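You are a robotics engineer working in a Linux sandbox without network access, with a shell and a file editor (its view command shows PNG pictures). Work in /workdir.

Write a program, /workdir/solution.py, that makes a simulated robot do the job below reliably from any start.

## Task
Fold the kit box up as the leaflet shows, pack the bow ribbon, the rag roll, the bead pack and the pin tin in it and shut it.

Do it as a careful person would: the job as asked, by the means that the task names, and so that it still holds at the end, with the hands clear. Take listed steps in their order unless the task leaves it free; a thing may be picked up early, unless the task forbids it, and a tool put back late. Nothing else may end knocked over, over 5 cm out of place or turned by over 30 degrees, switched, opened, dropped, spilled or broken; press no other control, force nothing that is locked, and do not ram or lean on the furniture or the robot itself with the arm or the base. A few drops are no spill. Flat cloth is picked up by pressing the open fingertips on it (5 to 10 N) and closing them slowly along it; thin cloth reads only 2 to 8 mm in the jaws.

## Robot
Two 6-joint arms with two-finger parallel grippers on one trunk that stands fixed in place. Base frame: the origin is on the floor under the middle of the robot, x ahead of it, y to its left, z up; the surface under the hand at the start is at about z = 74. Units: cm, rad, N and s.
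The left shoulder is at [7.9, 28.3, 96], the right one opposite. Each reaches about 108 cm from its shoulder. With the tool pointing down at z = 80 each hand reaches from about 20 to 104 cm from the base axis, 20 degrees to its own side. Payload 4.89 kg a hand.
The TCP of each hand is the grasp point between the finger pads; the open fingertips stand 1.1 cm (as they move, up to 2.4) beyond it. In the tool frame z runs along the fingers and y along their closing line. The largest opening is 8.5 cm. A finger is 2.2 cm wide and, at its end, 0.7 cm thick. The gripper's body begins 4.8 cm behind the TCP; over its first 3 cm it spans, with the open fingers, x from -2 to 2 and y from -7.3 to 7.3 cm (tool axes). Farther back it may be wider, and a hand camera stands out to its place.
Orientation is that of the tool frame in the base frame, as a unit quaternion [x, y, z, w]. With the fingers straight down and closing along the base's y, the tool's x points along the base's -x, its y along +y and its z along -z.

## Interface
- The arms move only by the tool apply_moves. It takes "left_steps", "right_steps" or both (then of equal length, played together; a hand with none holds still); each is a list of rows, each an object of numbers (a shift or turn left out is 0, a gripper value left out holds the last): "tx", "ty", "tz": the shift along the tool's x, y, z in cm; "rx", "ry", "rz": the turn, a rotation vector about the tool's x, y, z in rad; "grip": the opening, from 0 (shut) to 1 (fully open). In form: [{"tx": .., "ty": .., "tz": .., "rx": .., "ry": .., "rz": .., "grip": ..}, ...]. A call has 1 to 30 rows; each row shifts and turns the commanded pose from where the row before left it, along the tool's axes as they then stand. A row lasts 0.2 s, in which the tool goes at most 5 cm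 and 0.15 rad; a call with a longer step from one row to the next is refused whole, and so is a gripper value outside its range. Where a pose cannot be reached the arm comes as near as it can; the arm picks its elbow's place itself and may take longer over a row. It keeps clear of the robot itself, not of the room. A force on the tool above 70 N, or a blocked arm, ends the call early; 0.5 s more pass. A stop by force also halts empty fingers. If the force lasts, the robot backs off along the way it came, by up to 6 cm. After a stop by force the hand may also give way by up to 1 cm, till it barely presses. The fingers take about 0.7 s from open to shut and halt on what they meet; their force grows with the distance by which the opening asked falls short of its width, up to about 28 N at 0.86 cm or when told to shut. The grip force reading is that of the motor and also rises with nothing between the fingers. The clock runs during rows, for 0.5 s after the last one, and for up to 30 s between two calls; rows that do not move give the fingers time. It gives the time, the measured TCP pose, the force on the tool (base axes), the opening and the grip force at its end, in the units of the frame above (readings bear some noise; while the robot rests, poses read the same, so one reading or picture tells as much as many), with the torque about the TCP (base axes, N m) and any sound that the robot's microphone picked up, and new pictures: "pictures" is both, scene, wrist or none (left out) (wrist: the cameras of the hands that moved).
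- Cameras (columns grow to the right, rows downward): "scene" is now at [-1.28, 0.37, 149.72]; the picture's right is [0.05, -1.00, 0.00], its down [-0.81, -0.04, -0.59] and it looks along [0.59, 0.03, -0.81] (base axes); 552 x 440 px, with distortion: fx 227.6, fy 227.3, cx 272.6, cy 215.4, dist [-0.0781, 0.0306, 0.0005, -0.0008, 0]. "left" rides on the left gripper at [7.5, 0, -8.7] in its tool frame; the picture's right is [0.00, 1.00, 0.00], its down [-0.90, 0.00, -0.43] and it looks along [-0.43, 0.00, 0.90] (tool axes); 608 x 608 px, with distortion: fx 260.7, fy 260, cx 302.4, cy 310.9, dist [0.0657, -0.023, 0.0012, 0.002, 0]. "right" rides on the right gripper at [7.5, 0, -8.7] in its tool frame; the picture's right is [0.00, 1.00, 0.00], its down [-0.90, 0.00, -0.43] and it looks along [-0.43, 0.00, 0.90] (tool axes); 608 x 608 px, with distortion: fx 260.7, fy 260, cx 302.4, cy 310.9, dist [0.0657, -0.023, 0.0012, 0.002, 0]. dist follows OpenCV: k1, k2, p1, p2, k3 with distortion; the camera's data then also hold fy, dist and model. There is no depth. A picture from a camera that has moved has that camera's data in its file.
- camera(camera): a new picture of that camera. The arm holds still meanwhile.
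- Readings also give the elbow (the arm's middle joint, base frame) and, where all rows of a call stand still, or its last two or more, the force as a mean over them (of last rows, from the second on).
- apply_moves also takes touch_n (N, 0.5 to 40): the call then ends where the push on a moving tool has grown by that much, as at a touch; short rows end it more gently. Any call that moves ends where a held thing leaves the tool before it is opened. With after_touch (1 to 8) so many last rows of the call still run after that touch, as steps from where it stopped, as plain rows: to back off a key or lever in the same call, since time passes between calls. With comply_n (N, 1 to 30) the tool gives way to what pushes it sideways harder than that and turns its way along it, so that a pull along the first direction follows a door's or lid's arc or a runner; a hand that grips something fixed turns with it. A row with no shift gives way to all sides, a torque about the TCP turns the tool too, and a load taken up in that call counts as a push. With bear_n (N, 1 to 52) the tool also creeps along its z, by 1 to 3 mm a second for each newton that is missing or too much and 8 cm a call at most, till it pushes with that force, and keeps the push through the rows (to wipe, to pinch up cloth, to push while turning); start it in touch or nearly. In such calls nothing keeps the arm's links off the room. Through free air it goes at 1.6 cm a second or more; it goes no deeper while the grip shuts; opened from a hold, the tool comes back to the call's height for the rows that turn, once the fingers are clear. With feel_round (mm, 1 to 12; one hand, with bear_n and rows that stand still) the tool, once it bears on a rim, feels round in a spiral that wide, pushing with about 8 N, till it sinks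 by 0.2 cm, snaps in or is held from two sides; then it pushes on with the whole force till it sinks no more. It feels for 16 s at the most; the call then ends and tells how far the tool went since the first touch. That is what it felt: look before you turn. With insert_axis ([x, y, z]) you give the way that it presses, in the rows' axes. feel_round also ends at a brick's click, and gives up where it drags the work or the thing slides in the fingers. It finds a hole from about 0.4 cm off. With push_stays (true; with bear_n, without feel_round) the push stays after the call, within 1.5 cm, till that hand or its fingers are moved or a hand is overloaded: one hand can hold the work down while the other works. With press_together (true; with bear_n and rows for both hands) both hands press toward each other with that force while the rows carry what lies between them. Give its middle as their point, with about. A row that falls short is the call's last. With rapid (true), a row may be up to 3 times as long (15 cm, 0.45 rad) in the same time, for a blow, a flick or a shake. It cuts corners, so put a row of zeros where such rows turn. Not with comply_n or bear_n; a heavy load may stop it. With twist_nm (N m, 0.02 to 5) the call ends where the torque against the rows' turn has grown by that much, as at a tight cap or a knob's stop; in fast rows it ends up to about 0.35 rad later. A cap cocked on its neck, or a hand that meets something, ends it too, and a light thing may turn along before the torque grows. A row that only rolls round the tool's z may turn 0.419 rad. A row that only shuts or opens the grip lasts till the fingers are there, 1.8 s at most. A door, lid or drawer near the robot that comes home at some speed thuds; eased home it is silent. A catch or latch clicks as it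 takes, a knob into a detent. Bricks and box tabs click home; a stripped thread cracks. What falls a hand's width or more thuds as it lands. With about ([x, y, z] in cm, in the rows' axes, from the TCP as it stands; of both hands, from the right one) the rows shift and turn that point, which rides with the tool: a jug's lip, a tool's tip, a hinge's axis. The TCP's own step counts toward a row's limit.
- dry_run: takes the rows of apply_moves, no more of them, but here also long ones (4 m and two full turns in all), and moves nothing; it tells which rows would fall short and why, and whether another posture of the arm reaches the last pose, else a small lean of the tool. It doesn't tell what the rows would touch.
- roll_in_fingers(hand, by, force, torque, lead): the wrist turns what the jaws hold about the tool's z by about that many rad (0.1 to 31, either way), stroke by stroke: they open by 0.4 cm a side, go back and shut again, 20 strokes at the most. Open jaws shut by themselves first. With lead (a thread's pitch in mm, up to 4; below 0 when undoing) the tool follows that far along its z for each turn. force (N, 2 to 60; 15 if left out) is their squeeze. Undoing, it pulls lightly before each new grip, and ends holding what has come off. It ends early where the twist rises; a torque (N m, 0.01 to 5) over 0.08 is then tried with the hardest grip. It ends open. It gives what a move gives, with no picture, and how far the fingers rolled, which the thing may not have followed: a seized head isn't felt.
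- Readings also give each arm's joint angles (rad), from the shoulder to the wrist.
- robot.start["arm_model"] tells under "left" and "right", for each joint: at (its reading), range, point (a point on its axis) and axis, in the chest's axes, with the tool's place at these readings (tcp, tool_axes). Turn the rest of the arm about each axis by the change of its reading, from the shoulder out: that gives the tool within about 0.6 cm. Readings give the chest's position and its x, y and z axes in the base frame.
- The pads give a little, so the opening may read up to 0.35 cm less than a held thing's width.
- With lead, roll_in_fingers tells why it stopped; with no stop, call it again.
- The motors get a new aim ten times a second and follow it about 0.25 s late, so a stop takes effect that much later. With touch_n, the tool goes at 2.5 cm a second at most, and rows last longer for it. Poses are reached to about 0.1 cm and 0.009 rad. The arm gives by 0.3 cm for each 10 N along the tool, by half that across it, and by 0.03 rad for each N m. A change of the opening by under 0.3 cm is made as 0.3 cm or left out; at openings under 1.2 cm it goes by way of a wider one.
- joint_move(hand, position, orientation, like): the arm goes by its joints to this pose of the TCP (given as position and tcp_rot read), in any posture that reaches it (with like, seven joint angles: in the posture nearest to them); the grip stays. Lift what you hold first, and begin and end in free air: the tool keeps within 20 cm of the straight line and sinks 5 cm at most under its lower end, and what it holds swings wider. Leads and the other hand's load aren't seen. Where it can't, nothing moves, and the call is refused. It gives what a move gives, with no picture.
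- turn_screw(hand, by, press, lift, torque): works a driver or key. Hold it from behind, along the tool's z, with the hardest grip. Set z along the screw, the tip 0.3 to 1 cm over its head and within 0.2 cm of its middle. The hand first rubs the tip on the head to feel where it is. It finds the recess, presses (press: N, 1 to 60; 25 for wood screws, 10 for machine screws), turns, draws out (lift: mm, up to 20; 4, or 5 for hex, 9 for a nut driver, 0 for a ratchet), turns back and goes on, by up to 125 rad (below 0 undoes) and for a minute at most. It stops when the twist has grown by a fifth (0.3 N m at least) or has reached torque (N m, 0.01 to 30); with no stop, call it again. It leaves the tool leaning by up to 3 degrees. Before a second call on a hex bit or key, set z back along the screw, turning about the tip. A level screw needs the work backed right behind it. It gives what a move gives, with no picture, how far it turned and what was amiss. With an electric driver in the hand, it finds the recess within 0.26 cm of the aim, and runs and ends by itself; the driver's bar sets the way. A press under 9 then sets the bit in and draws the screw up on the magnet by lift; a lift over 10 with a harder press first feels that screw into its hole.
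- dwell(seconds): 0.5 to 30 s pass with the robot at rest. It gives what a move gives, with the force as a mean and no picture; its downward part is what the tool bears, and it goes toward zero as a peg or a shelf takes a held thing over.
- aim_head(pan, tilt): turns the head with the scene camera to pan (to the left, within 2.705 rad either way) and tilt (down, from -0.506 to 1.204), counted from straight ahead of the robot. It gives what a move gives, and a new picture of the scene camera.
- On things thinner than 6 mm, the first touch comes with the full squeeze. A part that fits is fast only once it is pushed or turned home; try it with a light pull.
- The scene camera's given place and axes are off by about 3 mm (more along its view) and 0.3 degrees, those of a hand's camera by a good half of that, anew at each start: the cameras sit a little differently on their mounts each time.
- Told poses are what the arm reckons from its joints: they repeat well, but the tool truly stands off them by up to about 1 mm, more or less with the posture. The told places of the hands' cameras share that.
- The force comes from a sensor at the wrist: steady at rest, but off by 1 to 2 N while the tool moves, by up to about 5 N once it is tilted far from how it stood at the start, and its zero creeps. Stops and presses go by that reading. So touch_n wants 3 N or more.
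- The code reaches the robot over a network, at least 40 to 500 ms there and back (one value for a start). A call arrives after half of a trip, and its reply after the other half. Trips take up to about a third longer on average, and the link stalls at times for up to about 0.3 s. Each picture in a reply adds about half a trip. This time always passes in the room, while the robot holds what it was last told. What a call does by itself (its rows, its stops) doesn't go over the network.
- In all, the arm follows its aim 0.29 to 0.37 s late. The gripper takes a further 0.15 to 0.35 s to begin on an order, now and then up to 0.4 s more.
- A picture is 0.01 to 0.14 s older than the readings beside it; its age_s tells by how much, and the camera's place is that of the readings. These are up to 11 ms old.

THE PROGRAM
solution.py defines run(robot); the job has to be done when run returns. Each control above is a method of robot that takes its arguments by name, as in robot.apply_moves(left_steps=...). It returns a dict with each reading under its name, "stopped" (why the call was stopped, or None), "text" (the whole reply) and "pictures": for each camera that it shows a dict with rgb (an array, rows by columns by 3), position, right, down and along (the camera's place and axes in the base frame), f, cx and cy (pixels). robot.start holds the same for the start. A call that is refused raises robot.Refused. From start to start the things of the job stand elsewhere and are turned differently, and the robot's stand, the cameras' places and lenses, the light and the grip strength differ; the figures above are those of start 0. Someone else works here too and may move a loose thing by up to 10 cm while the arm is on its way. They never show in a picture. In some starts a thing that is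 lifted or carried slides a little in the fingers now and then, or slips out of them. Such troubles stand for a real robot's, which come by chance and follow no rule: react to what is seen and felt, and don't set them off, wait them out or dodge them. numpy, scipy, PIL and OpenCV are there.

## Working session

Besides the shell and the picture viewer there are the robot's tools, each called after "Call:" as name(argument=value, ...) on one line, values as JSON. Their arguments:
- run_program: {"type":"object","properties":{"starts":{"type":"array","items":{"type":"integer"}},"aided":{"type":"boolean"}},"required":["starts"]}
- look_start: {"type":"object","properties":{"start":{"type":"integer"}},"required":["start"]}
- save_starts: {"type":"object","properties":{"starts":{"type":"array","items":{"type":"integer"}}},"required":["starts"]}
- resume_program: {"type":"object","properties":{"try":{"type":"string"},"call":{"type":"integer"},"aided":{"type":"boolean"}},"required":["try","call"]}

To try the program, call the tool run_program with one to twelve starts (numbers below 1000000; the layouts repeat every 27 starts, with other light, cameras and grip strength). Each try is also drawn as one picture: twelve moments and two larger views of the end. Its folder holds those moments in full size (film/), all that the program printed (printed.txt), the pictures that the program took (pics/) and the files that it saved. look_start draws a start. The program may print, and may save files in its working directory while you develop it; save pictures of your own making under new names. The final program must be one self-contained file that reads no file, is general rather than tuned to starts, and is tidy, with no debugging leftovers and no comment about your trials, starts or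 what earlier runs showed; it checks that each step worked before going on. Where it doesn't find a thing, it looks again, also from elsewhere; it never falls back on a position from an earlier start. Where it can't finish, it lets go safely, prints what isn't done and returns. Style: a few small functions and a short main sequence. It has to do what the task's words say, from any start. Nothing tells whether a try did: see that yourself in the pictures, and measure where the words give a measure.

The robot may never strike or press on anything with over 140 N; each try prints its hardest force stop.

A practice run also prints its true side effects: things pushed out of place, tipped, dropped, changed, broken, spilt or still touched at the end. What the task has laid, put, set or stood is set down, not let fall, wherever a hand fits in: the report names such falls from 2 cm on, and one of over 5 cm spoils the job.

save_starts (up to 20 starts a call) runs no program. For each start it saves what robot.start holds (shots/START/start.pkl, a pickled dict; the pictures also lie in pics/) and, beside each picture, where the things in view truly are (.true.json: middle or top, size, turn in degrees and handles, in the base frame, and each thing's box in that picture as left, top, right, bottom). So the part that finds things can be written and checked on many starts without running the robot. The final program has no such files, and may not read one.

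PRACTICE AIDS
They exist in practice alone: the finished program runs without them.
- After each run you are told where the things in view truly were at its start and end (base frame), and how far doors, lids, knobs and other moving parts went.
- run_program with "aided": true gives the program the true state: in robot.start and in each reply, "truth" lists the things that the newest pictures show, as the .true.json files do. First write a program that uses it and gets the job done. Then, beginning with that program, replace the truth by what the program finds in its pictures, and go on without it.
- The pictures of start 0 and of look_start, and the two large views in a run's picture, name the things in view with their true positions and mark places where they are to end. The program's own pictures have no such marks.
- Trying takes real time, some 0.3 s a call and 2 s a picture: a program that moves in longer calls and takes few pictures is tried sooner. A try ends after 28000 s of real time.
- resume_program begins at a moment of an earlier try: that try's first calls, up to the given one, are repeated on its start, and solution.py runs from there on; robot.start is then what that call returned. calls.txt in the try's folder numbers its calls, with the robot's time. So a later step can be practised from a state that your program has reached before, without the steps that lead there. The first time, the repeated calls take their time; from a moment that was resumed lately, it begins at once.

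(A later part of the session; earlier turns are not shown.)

View /workdir/m1.png

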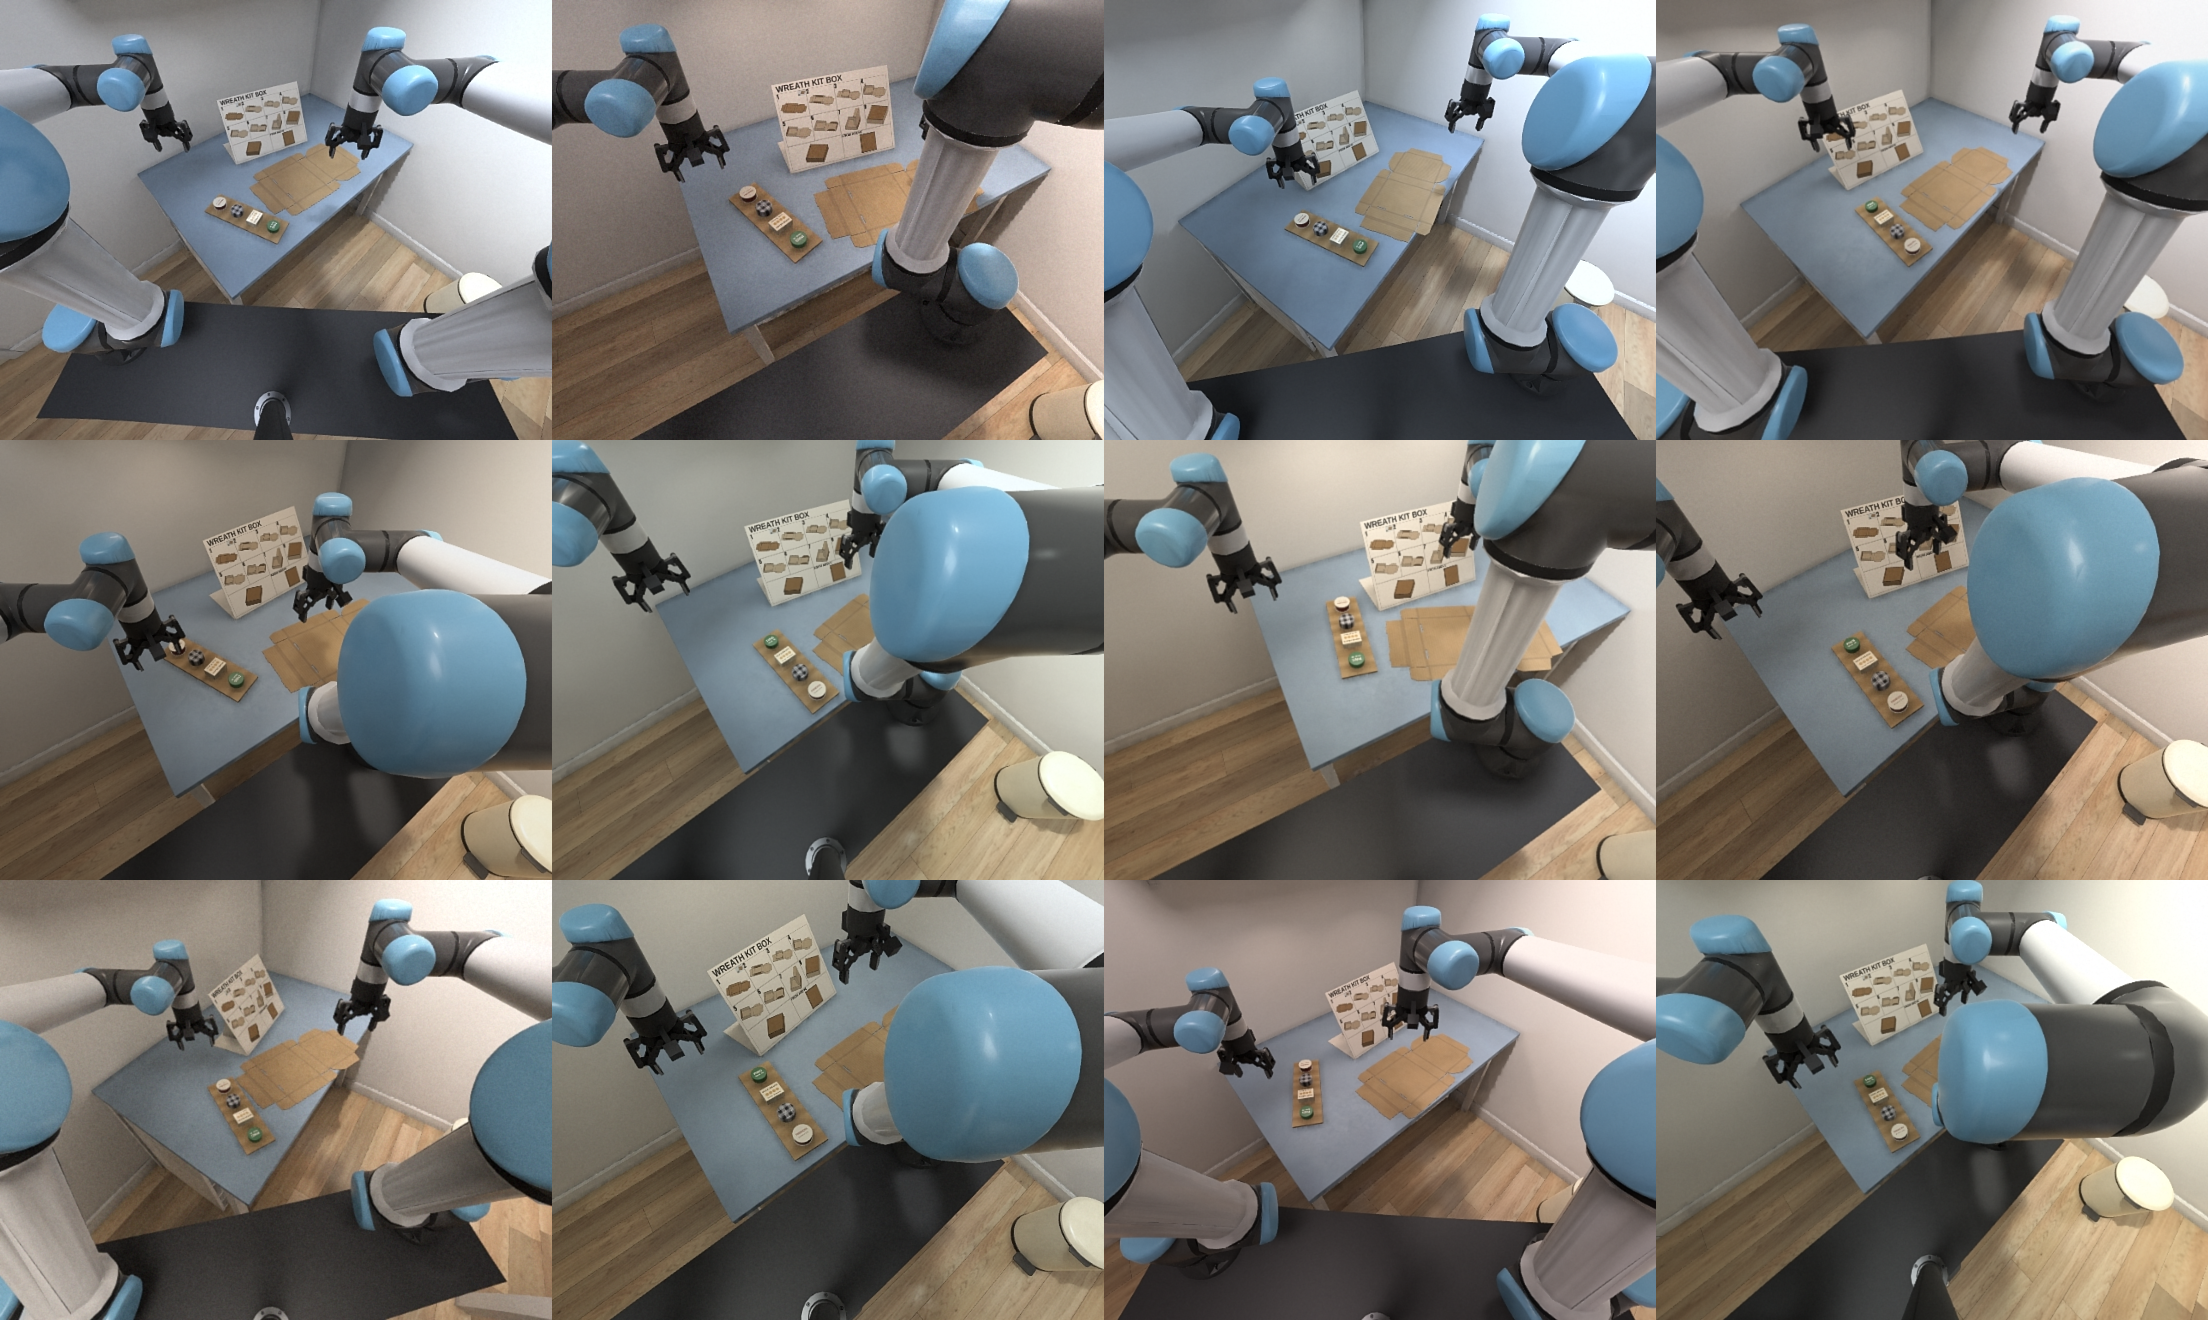

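```bash
cd /workdir; cat > parts.py <<'E'
import json,sys,numpy as np,collections
acc=collections.defaultdict(list)
for s in range(27):
    T={}
    for c in ['scene','left','right']:
        for t in json.load(open(f'shots/{s}/pics/000_{c}.true.json'))['things']:
            T[t['name']]=t
    b=T['kit box']
    # better yaw from pivots
    a=np.radians(b['yaw']); R=np.array([[np.cos(a),-np.sin(a),0],[np.sin(a),np.cos(a),0],[0,0,1]])
    c=np.array(b['centre']); c[2]=74
    for n,t in T.items():
        if 'pivot' in t:
            h=t.get('handles',[[np.nan]*3])[0]
            acc[n].append(np.r_[R.T@(t['centre']-c),R.T@(t['pivot']-c),R.T@t['axis'],R.T@(h-c),t['shut_open'],t['now']])
        if n=='kit box inside': acc[n].append(np.r_[R.T@(t['top']-c)])
        if n=='box leaflet': print(s,t, (R.T@(t['centre']-c)).round(1), (t['yaw']-b['yaw'])%360)
np.set_printoptions(suppress=True,linewidth=200)
for n,v in sorted(acc.items()):
    v=np.array(v); print(n,len(v),np.mean(v,0).round(2))
E
python3 parts.py
```

```text
6 {'name': 'box leaflet', 'centre': [74.4, -59.8, 87.3], 'size': [42.0, 19.3, 26.5], 'yaw': -92.0, 'tilt': 0, 'foot_top_z': [74.0, 100.5], 'box': [32, 316, 546, 638]} [-30.9  -6.1  13.3] 111.0
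18 {'name': 'box leaflet', 'centre': [70.4, -69.1, 87.3], 'size': [42.0, 19.3, 26.5], 'yaw': -104.0, 'tilt': 0, 'foot_top_z': [74.0, 100.5], 'box': [-27, 301, 396, 643]} [-31.3  -0.5  13.3] 84.0
20 {'name': 'box leaflet', 'centre': [67.6, -68.3, 87.3], 'size': [42.0, 19.3, 26.5], 'yaw': -87.0, 'tilt': 0, 'foot_top_z': [74.0, 100.5], 'box': [32, 281, 394, 516]} [-33.5   6.6  13.3] 92.0
kit box back wall 26 [-0.02 11.83  0.1  -0.01  9.16  0.1   1.   -0.    0.     nan   nan   nan 90.    0.    0.  ]
kit box front wall 25 [ -0.02 -11.83   0.1   -0.01  -9.17   0.1   -1.     0.     0.      nan    nan    nan  90.     0.     0.  ]
kit box inner wall 22 [ -0.02 -17.75   0.1   -0.01 -15.14   0.1   -1.     0.     0.    -0.03 -19.56   0.1   90.     0.     0.  ]
kit box inside 27 [-0.    0.16  0.3 ]
kit box left back ear 16 [-12.82  11.75   0.1  -12.89   8.84   0.1    1.    -0.     0.   -11.75  14.04   0.1   90.     0.     0.  ]
kit box left front ear 20 [-12.83 -11.75   0.1  -12.9   -8.8    0.1   -1.     0.     0.   -11.78 -14.01   0.1   90.     0.     0.  ]
kit box left lid wing 4 [-11.83  23.47   0.1   -9.72  23.11   0.1    0.     1.     0.   -13.43  24.7    0.1   90.     0.     0.  ]
kit box left side 20 [-12.83  -0.     0.1  -10.15   0.01   0.1    0.     1.     0.      nan    nan    nan  90.     0.     0.  ]
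kit box lid 8 [-0.01 23.11  0.1  -0.   14.45  0.1   1.   -0.    0.     nan   nan   nan 90.    0.    0.  ]
kit box lid flap 2 [ 0.13 33.98  0.1   0.11 31.75  0.1   1.   -0.01  0.    0.13 35.44  0.1  90.    0.    0.  ]
kit box right back ear 18 [12.78 11.75  0.1  12.87  8.8   0.1   1.   -0.    0.   12.37 14.02  0.1  90.    0.    0.  ]
kit box right front ear 22 [ 12.78 -11.76   0.1   12.85  -8.83   0.1   -1.     0.     0.    12.36 -14.03   0.1   90.     0.     0.  ]
kit box right lid wing 10 [11.78 23.44  0.1   9.69 23.11  0.1  -0.   -1.    0.   13.39 24.69  0.1  90.    0.    0.  ]
kit box right side 27 [12.81 -0.01  0.1  10.14 -0.01  0.1  -0.   -1.    0.     nan   nan   nan 90.    0.    0.  ]
kit box wall top 26 [ -0.01 -14.82   0.1   -0.01 -14.46   0.1   -1.     0.     0.      nan    nan    nan  90.     0.     0.  ]
```

```bash
cd /workdir; python3 -c "
from PIL import Image
ims=[Image.open(f'shots/{s}/pics/000_right.png') for s in [1,4,5,7,10,12]]
W=Image.new('RGB',(608*3,608*2))
for i,m in enumerate(ims): W.paste(m,((i%3)*608,(i//3)*608))
W.save('m1.png')
"
```

```text
(no output)
```

View /workdir/m1.png

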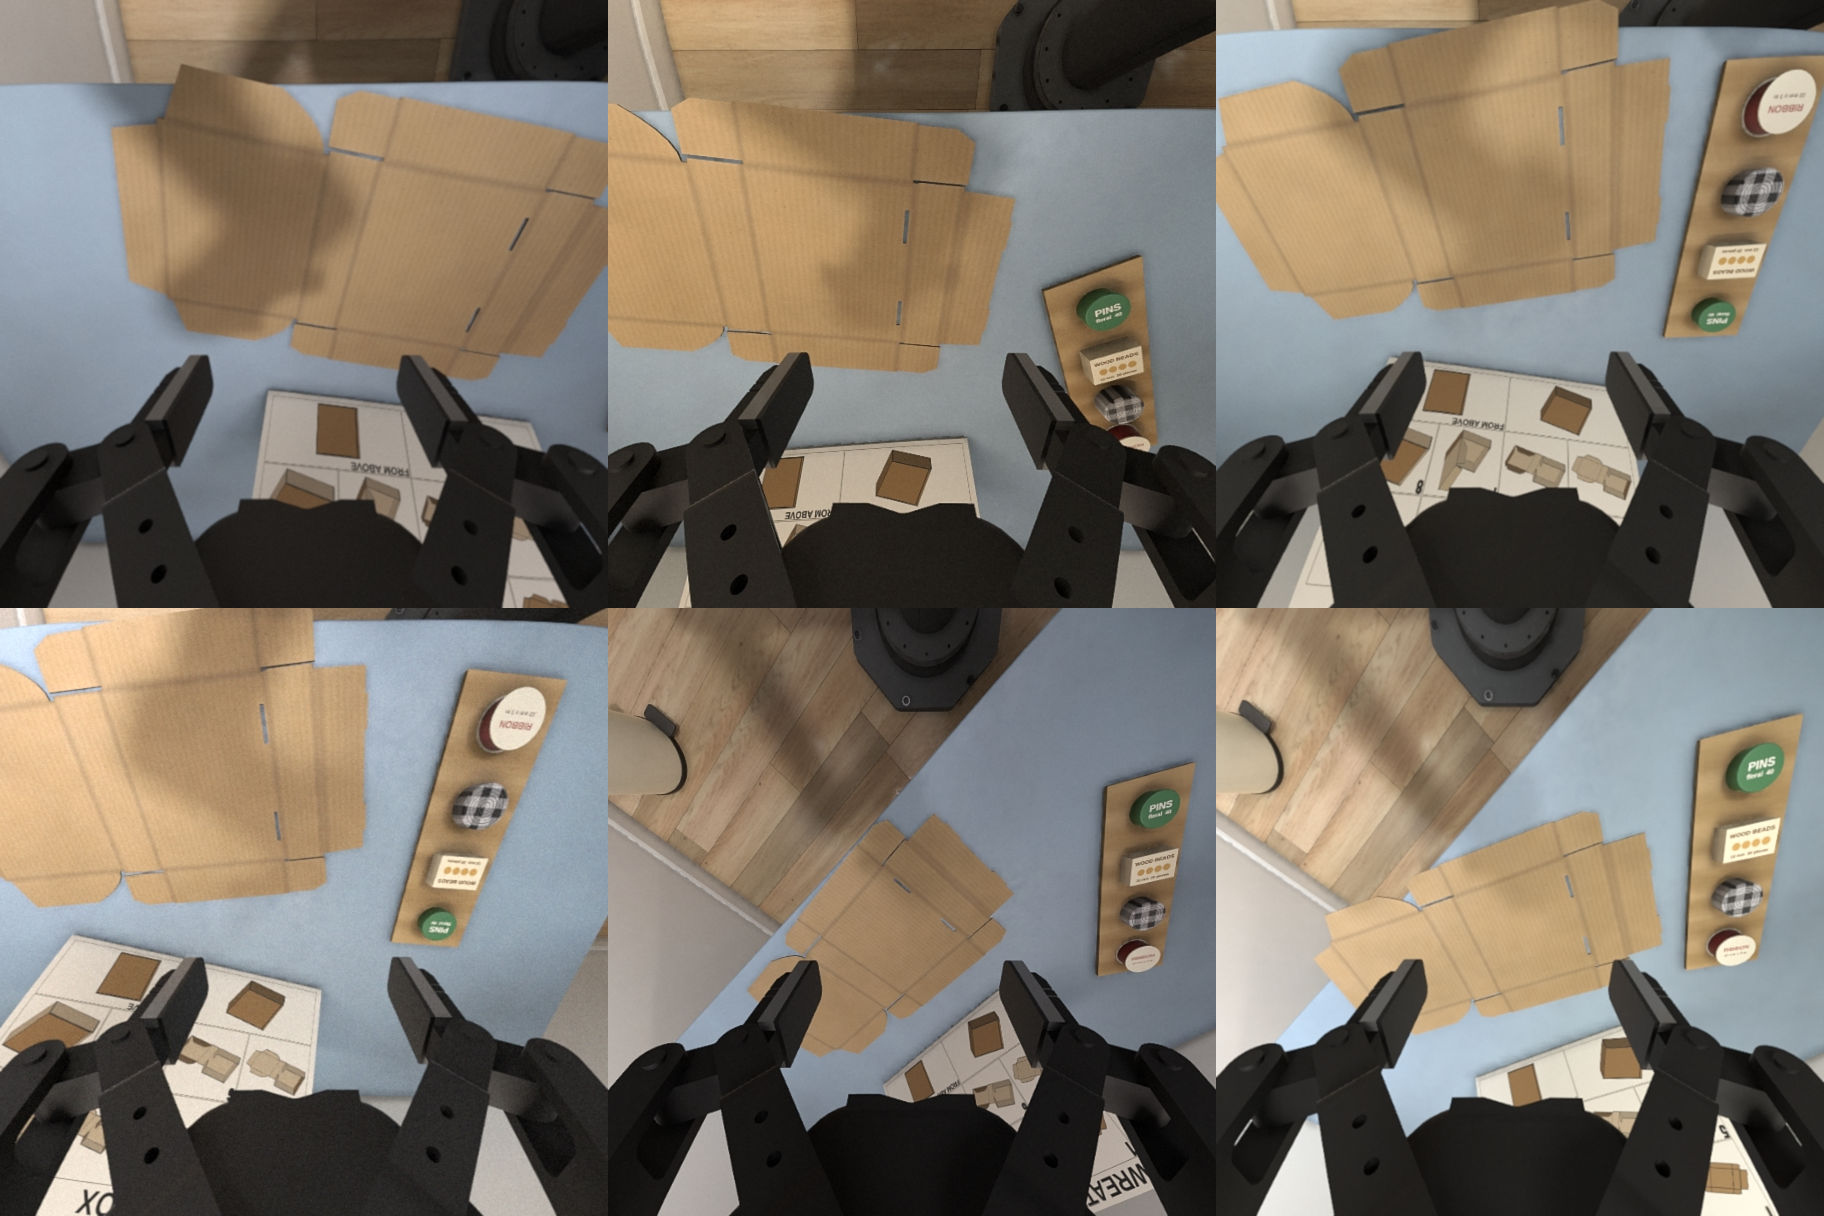

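```bash
cd /workdir; cat > solution.py <<'E'
import numpy as np
from scipy.spatial.transform import Rotation as Rot
from PIL import Image

def pose(r, h):
    return np.array(r[h+'_position'], float), Rot.from_quat(r[h+'_tcp_rot']).as_matrix()

def rows_to(p0, R0, p1, R1, grip=None, step=4.0, turn=0.13):
    rv = Rot.from_matrix(R0.T @ R1).as_rotvec()
    n = int(max(1, np.ceil(np.linalg.norm(p1-p0)/step), np.ceil(np.linalg.norm(rv)/turn)))
    out = []
    for i in range(n):
        R = R0 @ Rot.from_rotvec(rv*i/n).as_matrix()
        t = R.T @ (p1-p0)/n
        row = dict(tx=t[0], ty=t[1], tz=t[2], rx=rv[0]/n, ry=rv[1]/n, rz=rv[2]/n)
        row = {k: float(v) for k, v in row.items()}
        if grip is not None: row['grip'] = grip
        out.append(row)
    return out

def run(robot):
    r = robot.start
    def go(h, p, R, grip=None, pic='none'):
        nonlocal r
        rows = rows_to(*pose(r, h), np.array(p, float), R, grip)
        for i in range(0, len(rows), 30):
            r = robot.apply_moves(**{h+'_steps': rows[i:i+30]}, pictures=pic)
        print(r['text'])
    D = np.diag([-1., 1, -1])
    flip = Rot.from_euler('z', -np.pi*0.98).as_matrix() @ D
    go('right', [45, -58, 104], Rot.from_euler('z', -1.5).as_matrix() @ D)
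    go('right', [45, -58, 104], flip)
    for p, tilt in [([50, -59, 92], 1.55), ([55, -52, 92], 1.55), ([55, -67, 92], 1.55), ([57, -52, 95], 1.55), ([57, -67, 95], 1.55), ([54, -59, 86], 1.5)]:
        go('right', p, Rot.from_euler('y', -tilt).as_matrix() @ flip, grip=1.0, pic='wrist')
    go('right', [50, -59, 100], flip, grip=0.0, pic='both')
E
```

```text
(no output)
```

Call:
run_program(starts=[6], aided=true)

```text
start 6: the program ran to its end; ended at 19 s after 9 calls; force stops 0; side effects: none; picture: runs/003_start6/film.png
truly, at the start (base frame, cm): kit box middle [43.6, -53.3, 74.1], turned 157.0 degrees; bow ribbon middle [72.8, -27.5, 76.1], turned 77.0 degrees; kit box inside top [43.6, -53.5, 74.3], turned 157.0 degrees; rag roll middle [64.6, -25.6, 76.2], turned 77.0 degrees; bead pack middle [56.6, -23.8, 76.1], turned 77.0 degrees; pin tin middle [48.5, -22.0, 76.0], turned 77.0 degrees; kit box left side middle [55.5, -58.3, 74.1], turned to 0.0 degrees (shut 90.0, open 0.0); box leaflet middle [74.4, -59.8, 87.3], turned -92.0 degrees; kit box left back ear middle [50.9, -69.1, 74.1], turned to 0.0 degrees (shut 90.0, open 0.0); kit box left front ear middle [60.0, -47.5, 74.1], turned to -0.0 degrees (shut 90.0, open 0.0); kit box back wall middle [39.1, -64.3, 74.1], turned to -0.0 degrees (shut 90.0, open 0.0); kit box front wall middle [48.2, -42.4, 74.1], turned to -0.0 degrees (shut 90.0, open 0.0); kit box wall top middle [49.4, -39.7, 74.1], turned to -0.0 degrees (shut 90.0, open 0.0); kit box inner wall middle [50.5, -37.0, 74.1], turned to -0.0 degrees (shut 90.0, open 0.0); kit box left lid wing middle [45.4, -79.6, 74.1], turned to 0.0 degrees (shut 90.0, open 0.0); kit box right side middle [31.8,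 -48.4, 74.1], turned to 0.0 degrees (shut 90.0, open 0.0)
truly, at the end (base frame, cm): kit box middle [43.6, -53.3, 74.1], turned 157.0 degrees; bow ribbon middle [72.8, -27.5, 76.1], turned 77.0 degrees; kit box inside top [43.6, -53.5, 74.3], turned 157.0 degrees; rag roll middle [64.6, -25.6, 76.2], turned 77.0 degrees; bead pack middle [56.6, -23.8, 76.1], turned 77.0 degrees; pin tin middle [48.5, -22.0, 76.0], turned 77.0 degrees; kit box left side middle [55.5, -58.3, 74.1], turned to 0.0 degrees (shut 90.0, open 0.0); kit box left back ear middle [50.9, -69.1, 74.1], turned to 0.0 degrees (shut 90.0, open 0.0); kit box back wall middle [39.1, -64.3, 74.1], turned to -0.0 degrees (shut 90.0, open 0.0); box leaflet middle [74.4, -59.8, 87.3], turned -92.0 degrees; kit box left front ear middle [60.0, -47.5, 74.1], turned to -0.0 degrees (shut 90.0, open 0.0); kit box front wall middle [48.2, -42.4, 74.1], turned to -0.0 degrees (shut 90.0, open 0.0); kit box wall top middle [49.4, -39.7, 74.1], turned to -0.0 degrees (shut 90.0, open 0.0); kit box right side middle [31.8, -48.4, 74.1], turned to 0.0 degrees (shut 90.0, open 0.0); kit box left lid wing middle [45.4, -79.6, 74.1], turned to 0.0 degrees (shut 90.0, open 0.0); kit box lid middle [34.7, -74.7, 74.1], turned to 0.0 degrees (shut 90.0, open 0.0)
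truly, parts that move: kit box left side turns from 90 (shut) to 0 (open) degrees: 0 at the start, 0 to 0 on the way, 0 at the end; kit box left back ear turns from 90 (shut) to 0 (open) degrees: 0 at the start, 0 to 0 on the way, 0 at the end; kit box left front ear turns from 90 (shut) to 0 (open) degrees: -0 at the start, -0 to -0 on the way, -0 at the end; kit box back wall turns from 90 (shut) to 0 (open) degrees: -0 at the start, -0 to -0 on the way, -0 at the end; kit box front wall turns from 90 (shut) to 0 (open) degrees: -0 at the start, -0 to -0 on the way, -0 at the end; kit box wall top turns from 90 (shut) to 0 (open) degrees: -0 at the start, -0 to -0 on the way, -0 at the end; kit box inner wall turns from 90 (shut) to 0 (open) degrees: -0 at the start, -0 to -0 on the way, -0 at the end; kit box left lid wing turns from 90 (shut) to 0 (open) degrees: 0 at the start, 0 to 0 on the way, 0 at the end
rist_force: [0.7, -1.2, -0.6]
left_wrist_torque: [0.18, 0.08, 0.0]
left_finger_gap: 8.52
left_finger_force: 0.0
left_joint angles: [0.506, 0.394, 0.0, 1.389, 1.784, 1.571, 0.506]
left_elbow: [19.91, 33.49, 135.2]
right_position: [56.94, -67.05, 94.96]
right_tcp_rot: [0.714, 0.024, 0.699, 0.018]
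right_wrist_force: [-2.5, 4.1, 2.0]
right_wrist_torque: [0.01, 0.27, -0.6]
right_finger_gap: 8.52
right_finger_force: 0.1
right_joint angles: [-1.129, 0.831, 0.0, 2.251, 4.602, 0.436, 3.037]
right_elbow: [20.09, -70.11, 124.6]
right joints allow a turn about the tool's z of: [0.0, -6.109]
chest position: [-0.01, 0.0, 95.97]
chest axes: [[1.0, 0.0, 0.0], [0.0, 1.0, 0.0001], [0.0, -0.0001, 1.0]]
head pan, tilt: [-0.468, 0.927]
time: 15.6
left_position: [56.01, -1.07, 102.75]
left_tcp_rot: [0.0, 1.0, 0.0, 0.0]
left_wrist_force: [0.9, -1.4, -0.3]
left_wrist_torque: [0.2, 0.12, 0.0]
left_finger_gap: 8.52
left_finger_force: 0.2
left_joint angles: [0.506, 0.394, 0.0, 1.391, 1.784, 1.571, 0.506]
left_elbow: [19.9, 33.5, 135.3]
right_position: [55.33, -62.29, 89.7]
right_tcp_rot: [0.727, 0.024, 0.686, 0.019]
right_wrist_force: [-1.9, 3.4, 2.9]
right_wrist_torque: [-0.02, 0.38, -0.48]
right_finger_gap: 8.52
right_finger_force: 0.1
right_joint angles: [-1.108, 0.979, 0.0, 2.344, 4.763, 0.459, 2.964]
right_elbow: [22.31, -73.21, 119.7]
right hand out of reach, approached as far as the arm can: row 3 (row 3: joint 4 at its end (1 is at the shoulder); short by 2.1 cm and 0.0 rad)
right joints allow a turn about the tool's z of: [0.0, -5.934]
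chest position: [-0.01, 0.01, 95.97]
chest axes: [[1.0, 0.0, 0.0], [0.0, 1.0, 0.0], [0.0, 0.0, 1.0]]
head pan, tilt: [-0.468, 0.927]
time: 18.8
left_position: [56.01, -1.08, 102.74]
left_tcp_rot: [0.001, 1.0, 0.0, 0.0]
left_wrist_force: [0.8, -1.0, 0.3]
left_wrist_torque: [0.13, 0.1, 0.01]
left_finger_gap: 8.52
left_finger_force: 0.2
left_joint angles: [0.506, 0.394, 0.0, 1.391, 1.784, 1.571, 0.506]
left_elbow: [19.9, 33.5, 135.22]
right_position: [50.04, -59.0, 100.01]
right_tcp_rot: [0.999, 0.032, -0.001, 0.0]
right_wrist_force: [0.1, -0.3, -0.9]
right_wrist_torque: [0.04, 0.01, 0.01]
right_finger_gap: 0.0
right_finger_force: 22.6
right_joint angles: [-0.656, -0.03, 0.0, 1.972, 1.941, 1.571, 2.421]
right_elbow: [5.5, -40.71, 138.49]
right joints allow a turn about the tool's z of: [0.524, -5.411]
chest position: [-0.0, 0.01, 95.97]
chest axes: [[1.0, 0.0, -0.0001], [0.0, 1.0, 0.0001], [0.0001, -0.0001, 1.0]]
head pan, tilt: [-0.468, 0.927]
```

```bash
cd /workdir; ls -R runs/003_start6; cat runs/003_start6/calls.txt; head -c 1500 runs/003_start6/printed.txt
```

```text
runs/003_start6:
calls.txt
film
film.png
pics
printed.txt
solution.py

runs/003_start6/film:
00_0s.png
01_0s.png
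02_6s.png
03_6s.png
04_6s.png
05_12s.png
06_12s.png
07_19s.png
08_19s.png
09_19s.png
10_19s.png
11_19s.png

runs/003_start6/pics:
000_left.json
000_left.png
000_right.json
000_right.png
000_scene.json
000_scene.png
004_right.json
004_right.png
005_right.json
005_right.png
006_right.json
006_right.png
008_right.json
008_right.png
009_right.json
009_right.png
010_right.json
010_right.png
011_right.json
011_right.png
011_scene.json
011_scene.png
1 3.1 s apply_moves
2 6.5 s apply_moves
3 9.6 s apply_moves
4 10.5 s apply_moves
5 11.9 s apply_moves
6 13.0 s apply_moves
7 14.2 s apply_moves
8 15.6 s apply_moves
9 18.8 s apply_moves
time: 3.1
left_position: [56.01, -1.06, 102.73]
left_tcp_rot: [0.001, 1.0, 0.0, 0.0]
left_wrist_force: [0.4, 0.4, -0.5]
left_wrist_torque: [-0.06, 0.05, 0.0]
left_finger_gap: 8.52
left_finger_force: 0.0
left_joint angles: [0.506, 0.394, 0.0, 1.391, 1.784, 1.571, 0.506]
left_elbow: [19.91, 33.49, 135.2]
right_position: [44.96, -58.01, 104.05]
right_tcp_rot: [0.683, 0.73, 0.003, 0.001]
right_wrist_force: [-0.1, 0.3, -0.8]
right_wrist_torque: [-0.05, 0.0, 0.01]
right_finger_gap: 8.52
right_finger_force: 0.0
right_joint angles: [-0.716, -0.194, 0.0, 2.011, 1.819, 1.566, 0.789]
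right_elbow: [0.3, -36.09, 137.71]
right joints allow a turn about the tool's z of: [2.269, -3.84]
chest position: [-0.01, 0.01, 95.97]
chest axes: [[1.0, 0.0, 0.0], [0.0, 1.0, 0.0], [0.0, 0.0, 1.0]]
head pan, tilt: [-0.468, 0.927]
time: 6.5
left_position: [56.02, -1.06, 102.72]
left_tcp_rot: [0.0, 1.0, 0.0, 0.0]
left_wrist_force: [0.4, 0.1, -0.4]
left_wrist_torque: [-0.02, 0.06, 0.0]
left_finger_gap: 8.52
left_finger_force: 0.0
left_joint angles: [0.506, 0.394, 0.0, 1.391, 1.784, 1.571, 0.506]
left_elbow: [19.91, 33.49, 135.2]
right_position: [44.96, -58.05, 104.05]
right_tcp_rot: [0.999, 0.032, -0.003, 0.0]
right_wrist_force: [0.0, -0.2, -0.4]
right_wrist_torque: [0.03, 0.01, 0.01]
right_finger_gap: 8.52
right_finger_force: 0.1
right_joint angles: [-0.712, -0.188, 0.0, 2.004, 1.812, 1.576, 2.367]
right_elbow: [0.39, -36.31, 137.7]
right joints allow a turn about the tool's z of: [0.698, -5.411]
chest posi
```

View /workdir/runs/003_start6/film.png

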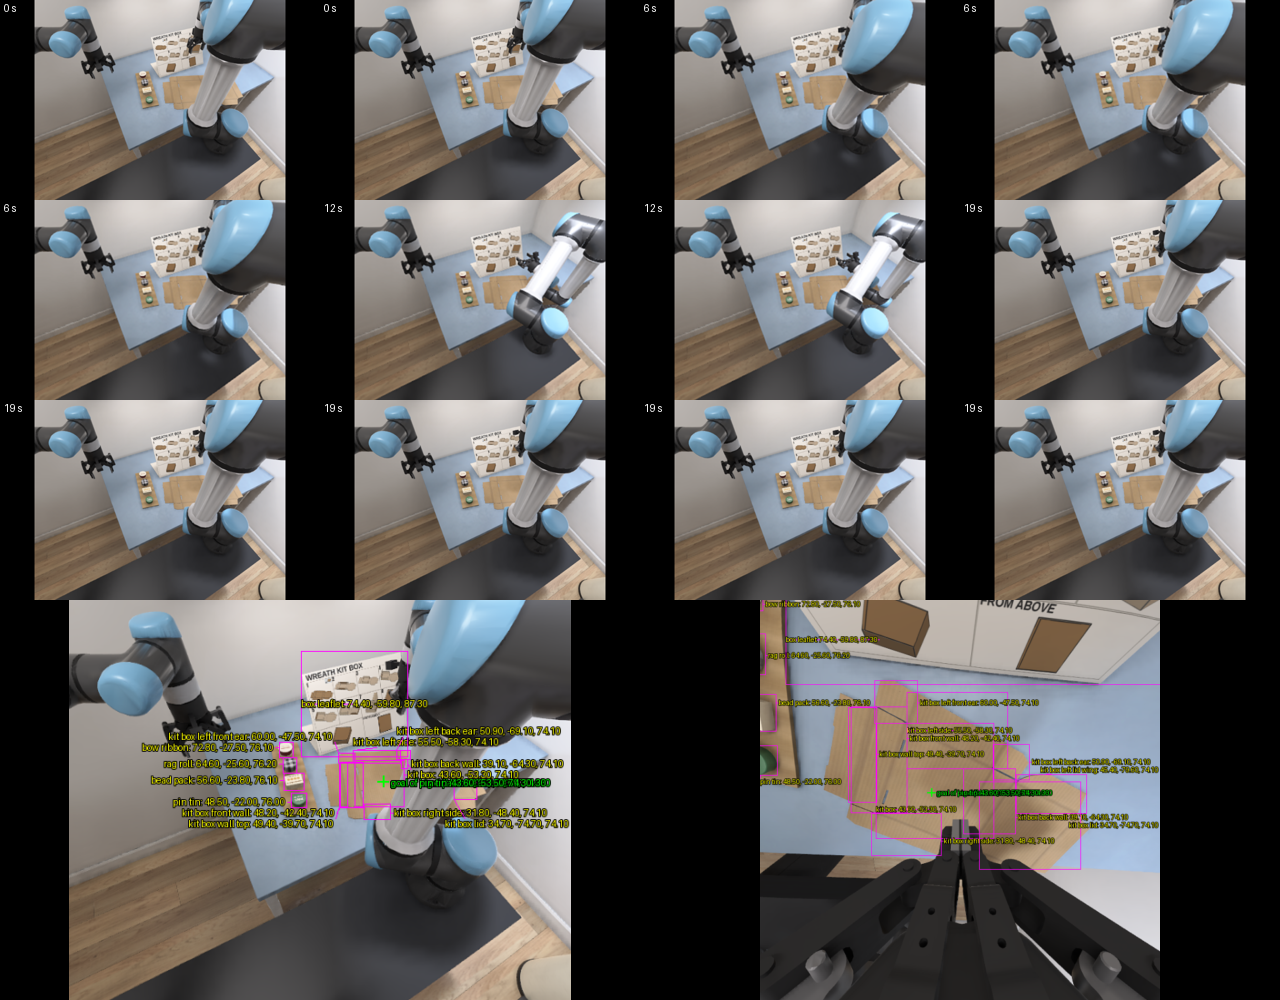

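```bash
cd /workdir; python3 -c "
from PIL import Image
ims=[Image.open(f'runs/003_start6/pics/{s}_right.png') for s in ['004','005','006','008','009','010']]
W=Image.new('RGB',(608*3,608*2))
for i,m in enumerate(ims): W.paste(m,((i%3)*608,(i//3)*608))
W.save('m1.png')
"
```

```text
(no output)
```

View /workdir/m1.png

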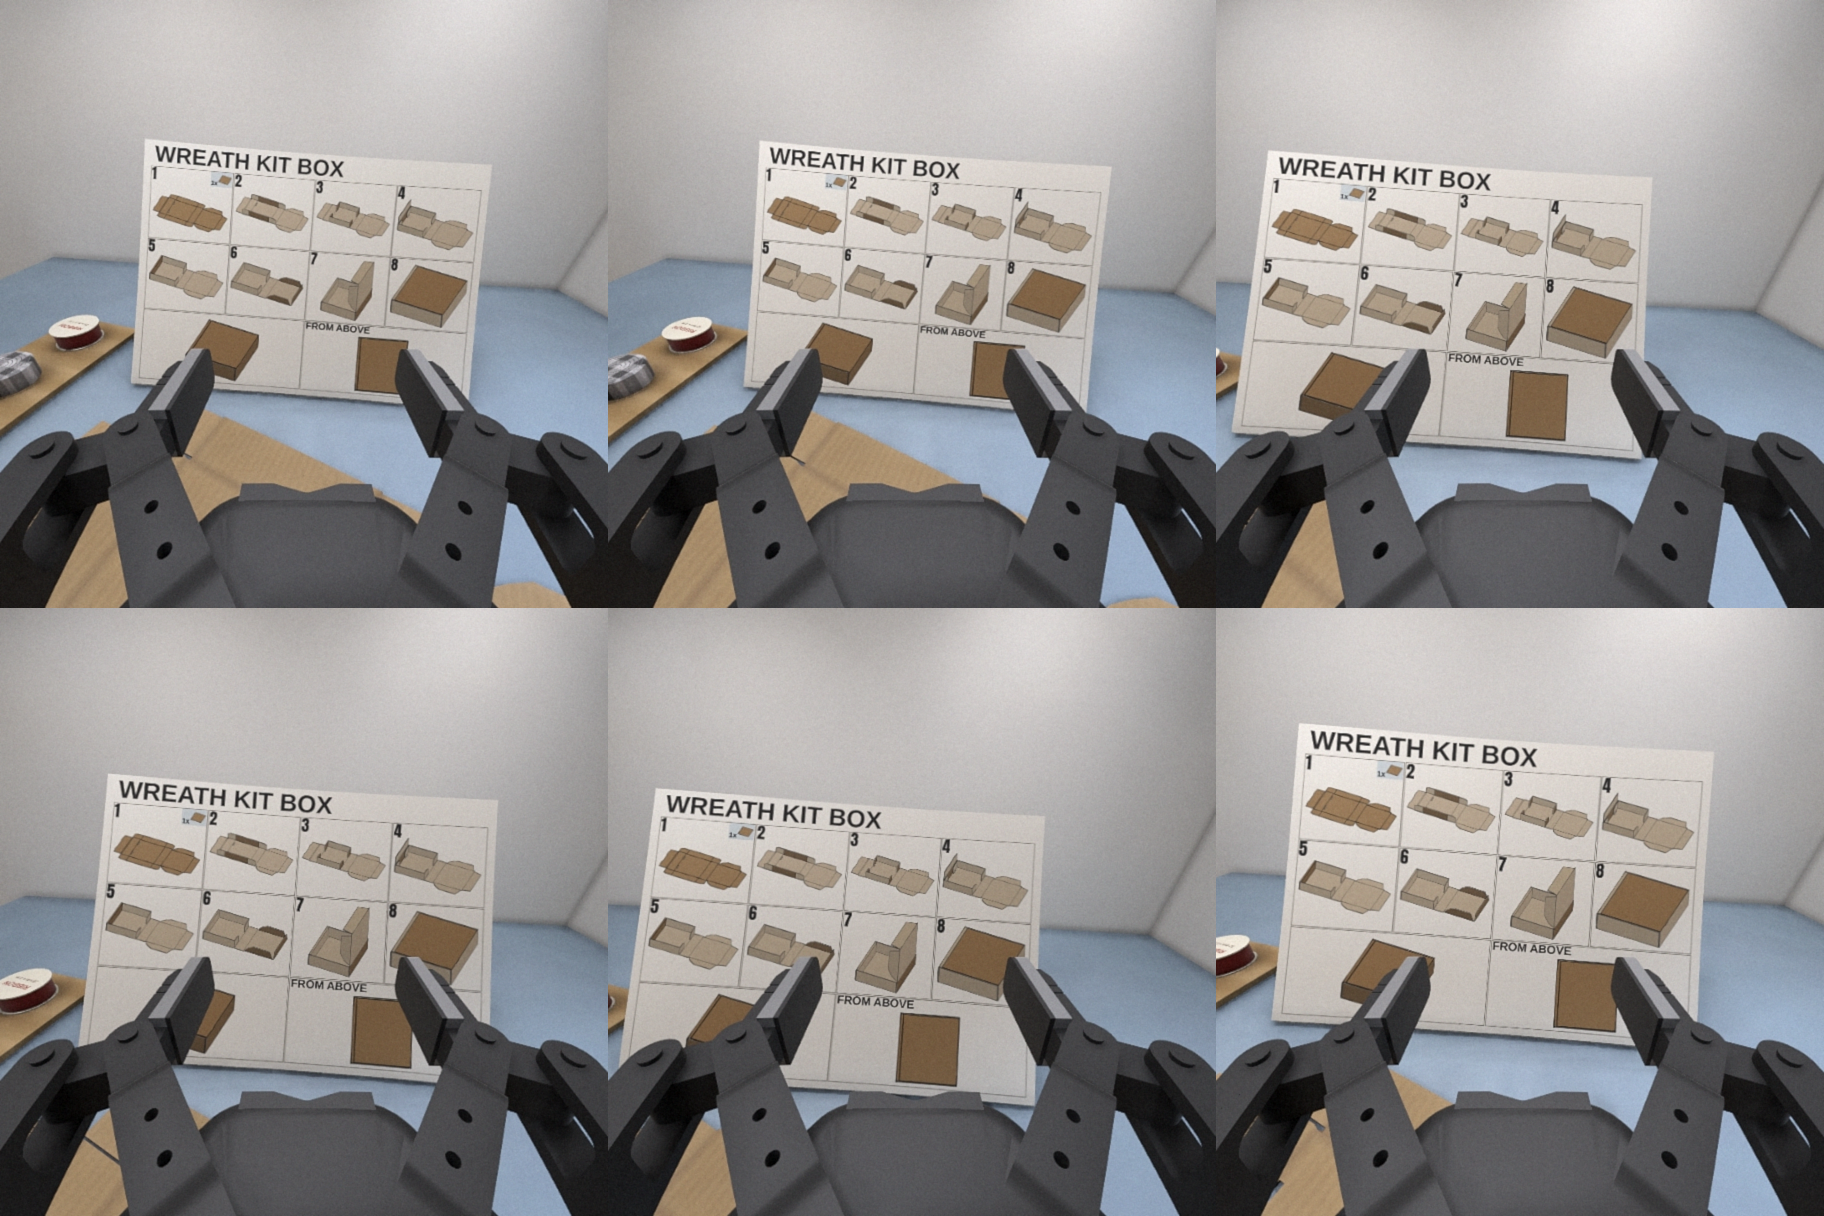

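```bash
cd /workdir; python3 -c "
from PIL import Image
m=Image.open('runs/003_start6/pics/010_right.png').crop((60,110,510,360)).resize((1800,1000),Image.LANCZOS)
m.save('m1.png')
"
```

```text
(no output)
```

View /workdir/m1.png

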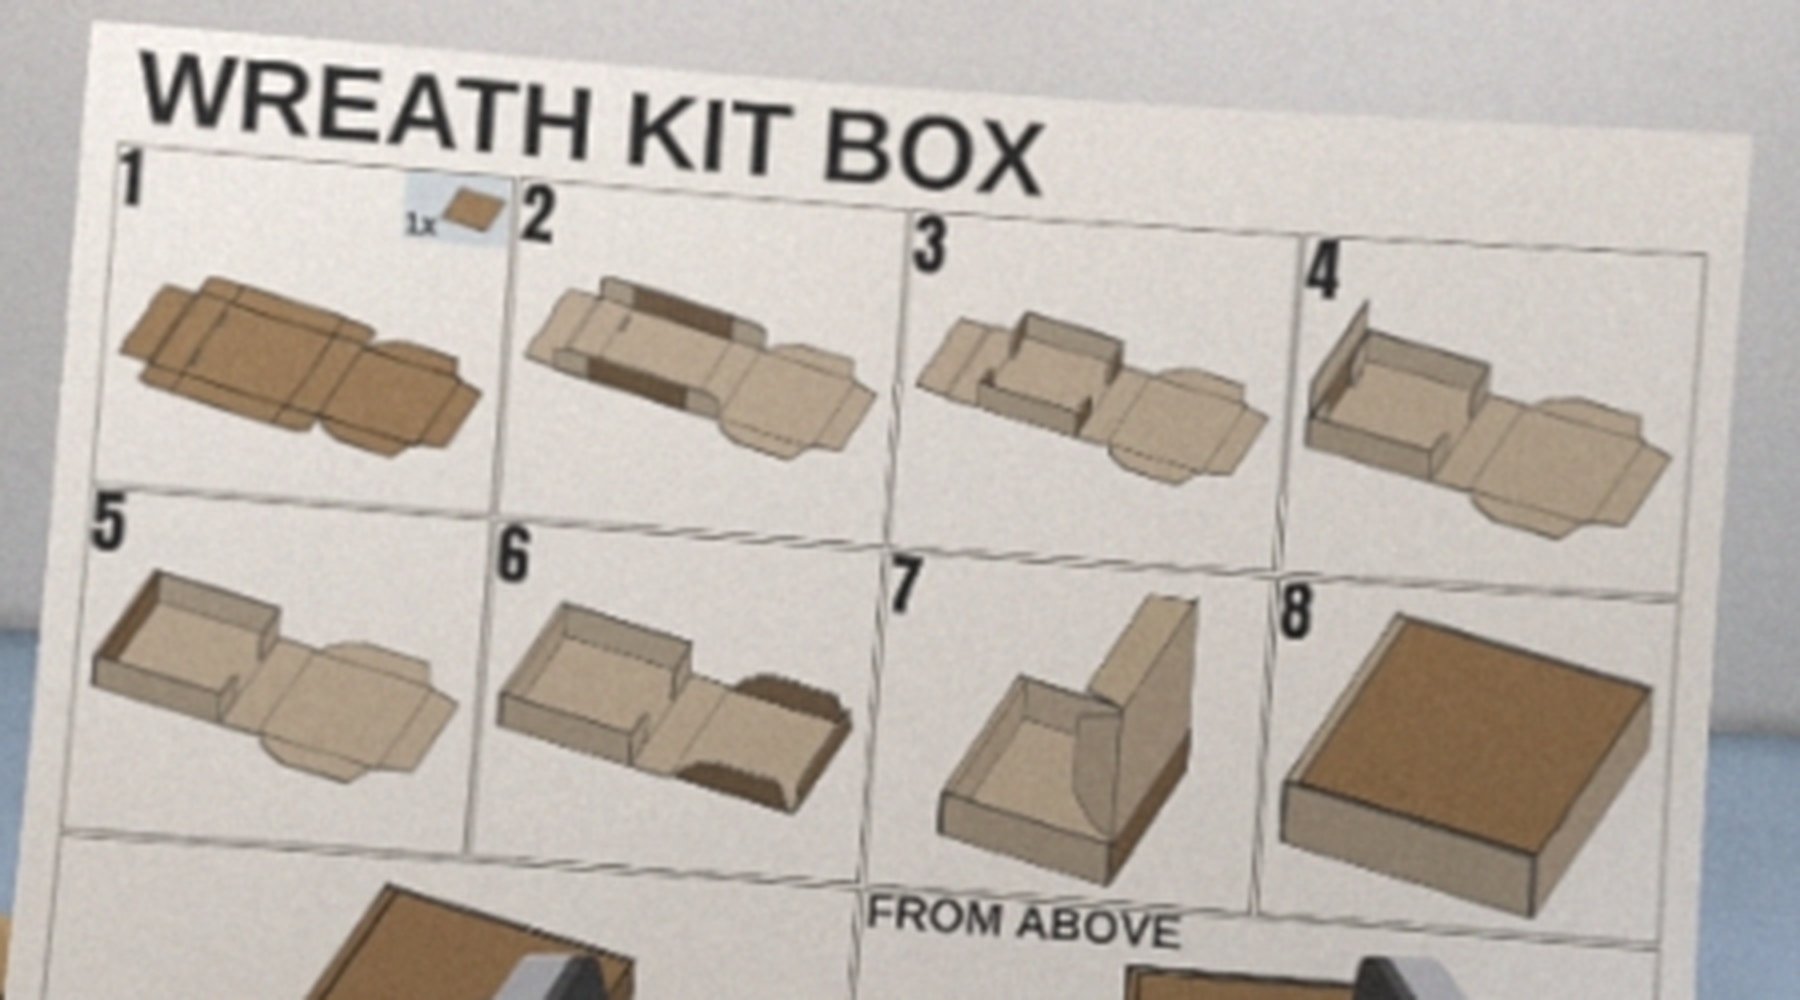

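```bash
cd /workdir; cat > devutil.py <<'E'
import json,pickle,numpy as np,cv2
from PIL import Image
def truth(s):
    T={}
    for c in ['scene','left','right']:
        for t in json.load(open(f'shots/{s}/pics/000_{c}.true.json'))['things']: T[t['name']]=t
    return T
def start(s): return pickle.load(open(f'shots/{s}/start.pkl','rb'))
def loadpic(path):
    d=json.load(open(path+'.json')); d={k:(np.array(v,float) if isinstance(v,list) else v) for k,v in d.items()}
    d['rgb']=np.array(Image.open(path+'.png').convert('RGB')); return d
def project(pic,P):
    d=np.asarray(P,float)-pic['position']; z=d@pic['along']; zz=np.where(z>0.1,z,np.nan)
    x=d@pic['right']/zz; y=d@pic['down']/zz
    k1,k2,p1,p2,k3=pic['dist']; r2=x*x+y*y; g=1+k1*r2+k2*r2*r2+k3*r2**3
    g=np.where(r2<2.6,g,np.nan)
    return np.stack([pic['f']*(x*g+2*p1*x*y+p2*(r2+2*x*x))+pic['cx'],pic['fy']*(y*g+p1*(r2+2*y*y)+2*p2*x*y)+pic['cy']],-1)
def rz(a): return np.array([[np.cos(a),-np.sin(a),0],[np.sin(a),np.cos(a),0],[0,0,1]])
def ortho(pic,c,yaw,xr,yr,ppc,z):
    xs=np.arange(xr[0],xr[1],1/ppc); ys=np.arange(yr[1],yr[0],-1/ppc)
    X,Y=np.meshgrid(xs,ys); P=np.stack([X,Y,0*X],-1)@rz(yaw).T+[c[0],c[1],z]
    uv=np.nan_to_num(project(pic,P),nan=-9).astype(np.float32)
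    return cv2.remap(pic['rgb'],uv[...,0],uv[...,1],cv2.INTER_CUBIC)
def montage(ims,cols,path,scale=1):
    ims=[Image.fromarray(m) if isinstance(m,np.ndarray) else (Image.open(m) if isinstance(m,str) else m) for m in ims]
    w=max(m.size[0] for m in ims);h=max(m.size[1] for m in ims)
    W=Image.new('RGB',(w*cols,h*((len(ims)+cols-1)//cols)))
    for i,m in enumerate(ims): W.paste(m,((i%cols)*w,(i//cols)*h))
    if scale!=1: W=W.resize((int(W.size[0]*scale),int(W.size[1]*scale)),Image.LANCZOS)
    W.save(path)
E
cat > t1.py <<'E'
from devutil import *
ims=[]
for s in [1,4]:
    T=truth(s); b=T['kit box']; pic=start(s)['pictures']['right']
    im=ortho(pic,b['centre'],np.radians(b['yaw']),(-18,18),(-23,39),22,74.3).copy()
    for x in range(-15,16,5): cv2.line(im,((x+18)*22,0),((x+18)*22,12),(255,0,0),1); cv2.putText(im,str(x),((x+18)*22,24),0,0.4,(255,0,0))
    for x in range(-18,18):
        for y in range(-23,39): cv2.circle(im,((x+18)*22,(39-y)*22),1 if (x%5 or y%5) else 2,(255,0,0),-1)
    for y in range(-20,39,5): cv2.putText(im,str(y),(0,(39-y)*22),0,0.4,(255,0,0))
    ims.append(im)
montage(ims,2,'m1.png')
ims=[]
for s in range(27):
    pic=start(s)['pictures']['scene']
    im=ortho(pic,(0,0),-np.pi/2,(-70,120),(0,140),2,74.0).copy()
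    for sh in (42,-42): cv2.circle(im,(int((-sh+70)*2),int((140-6)*2)),88*2,(255,0,0) if sh>0 else (0,200,0),1)
    cv2.putText(im,str(s),(5,20),0,0.7,(255,255,0),2)
    ims.append(im)
montage(ims,5,'m2.png')
E
python3 t1.py
```

```text
(no output)
```

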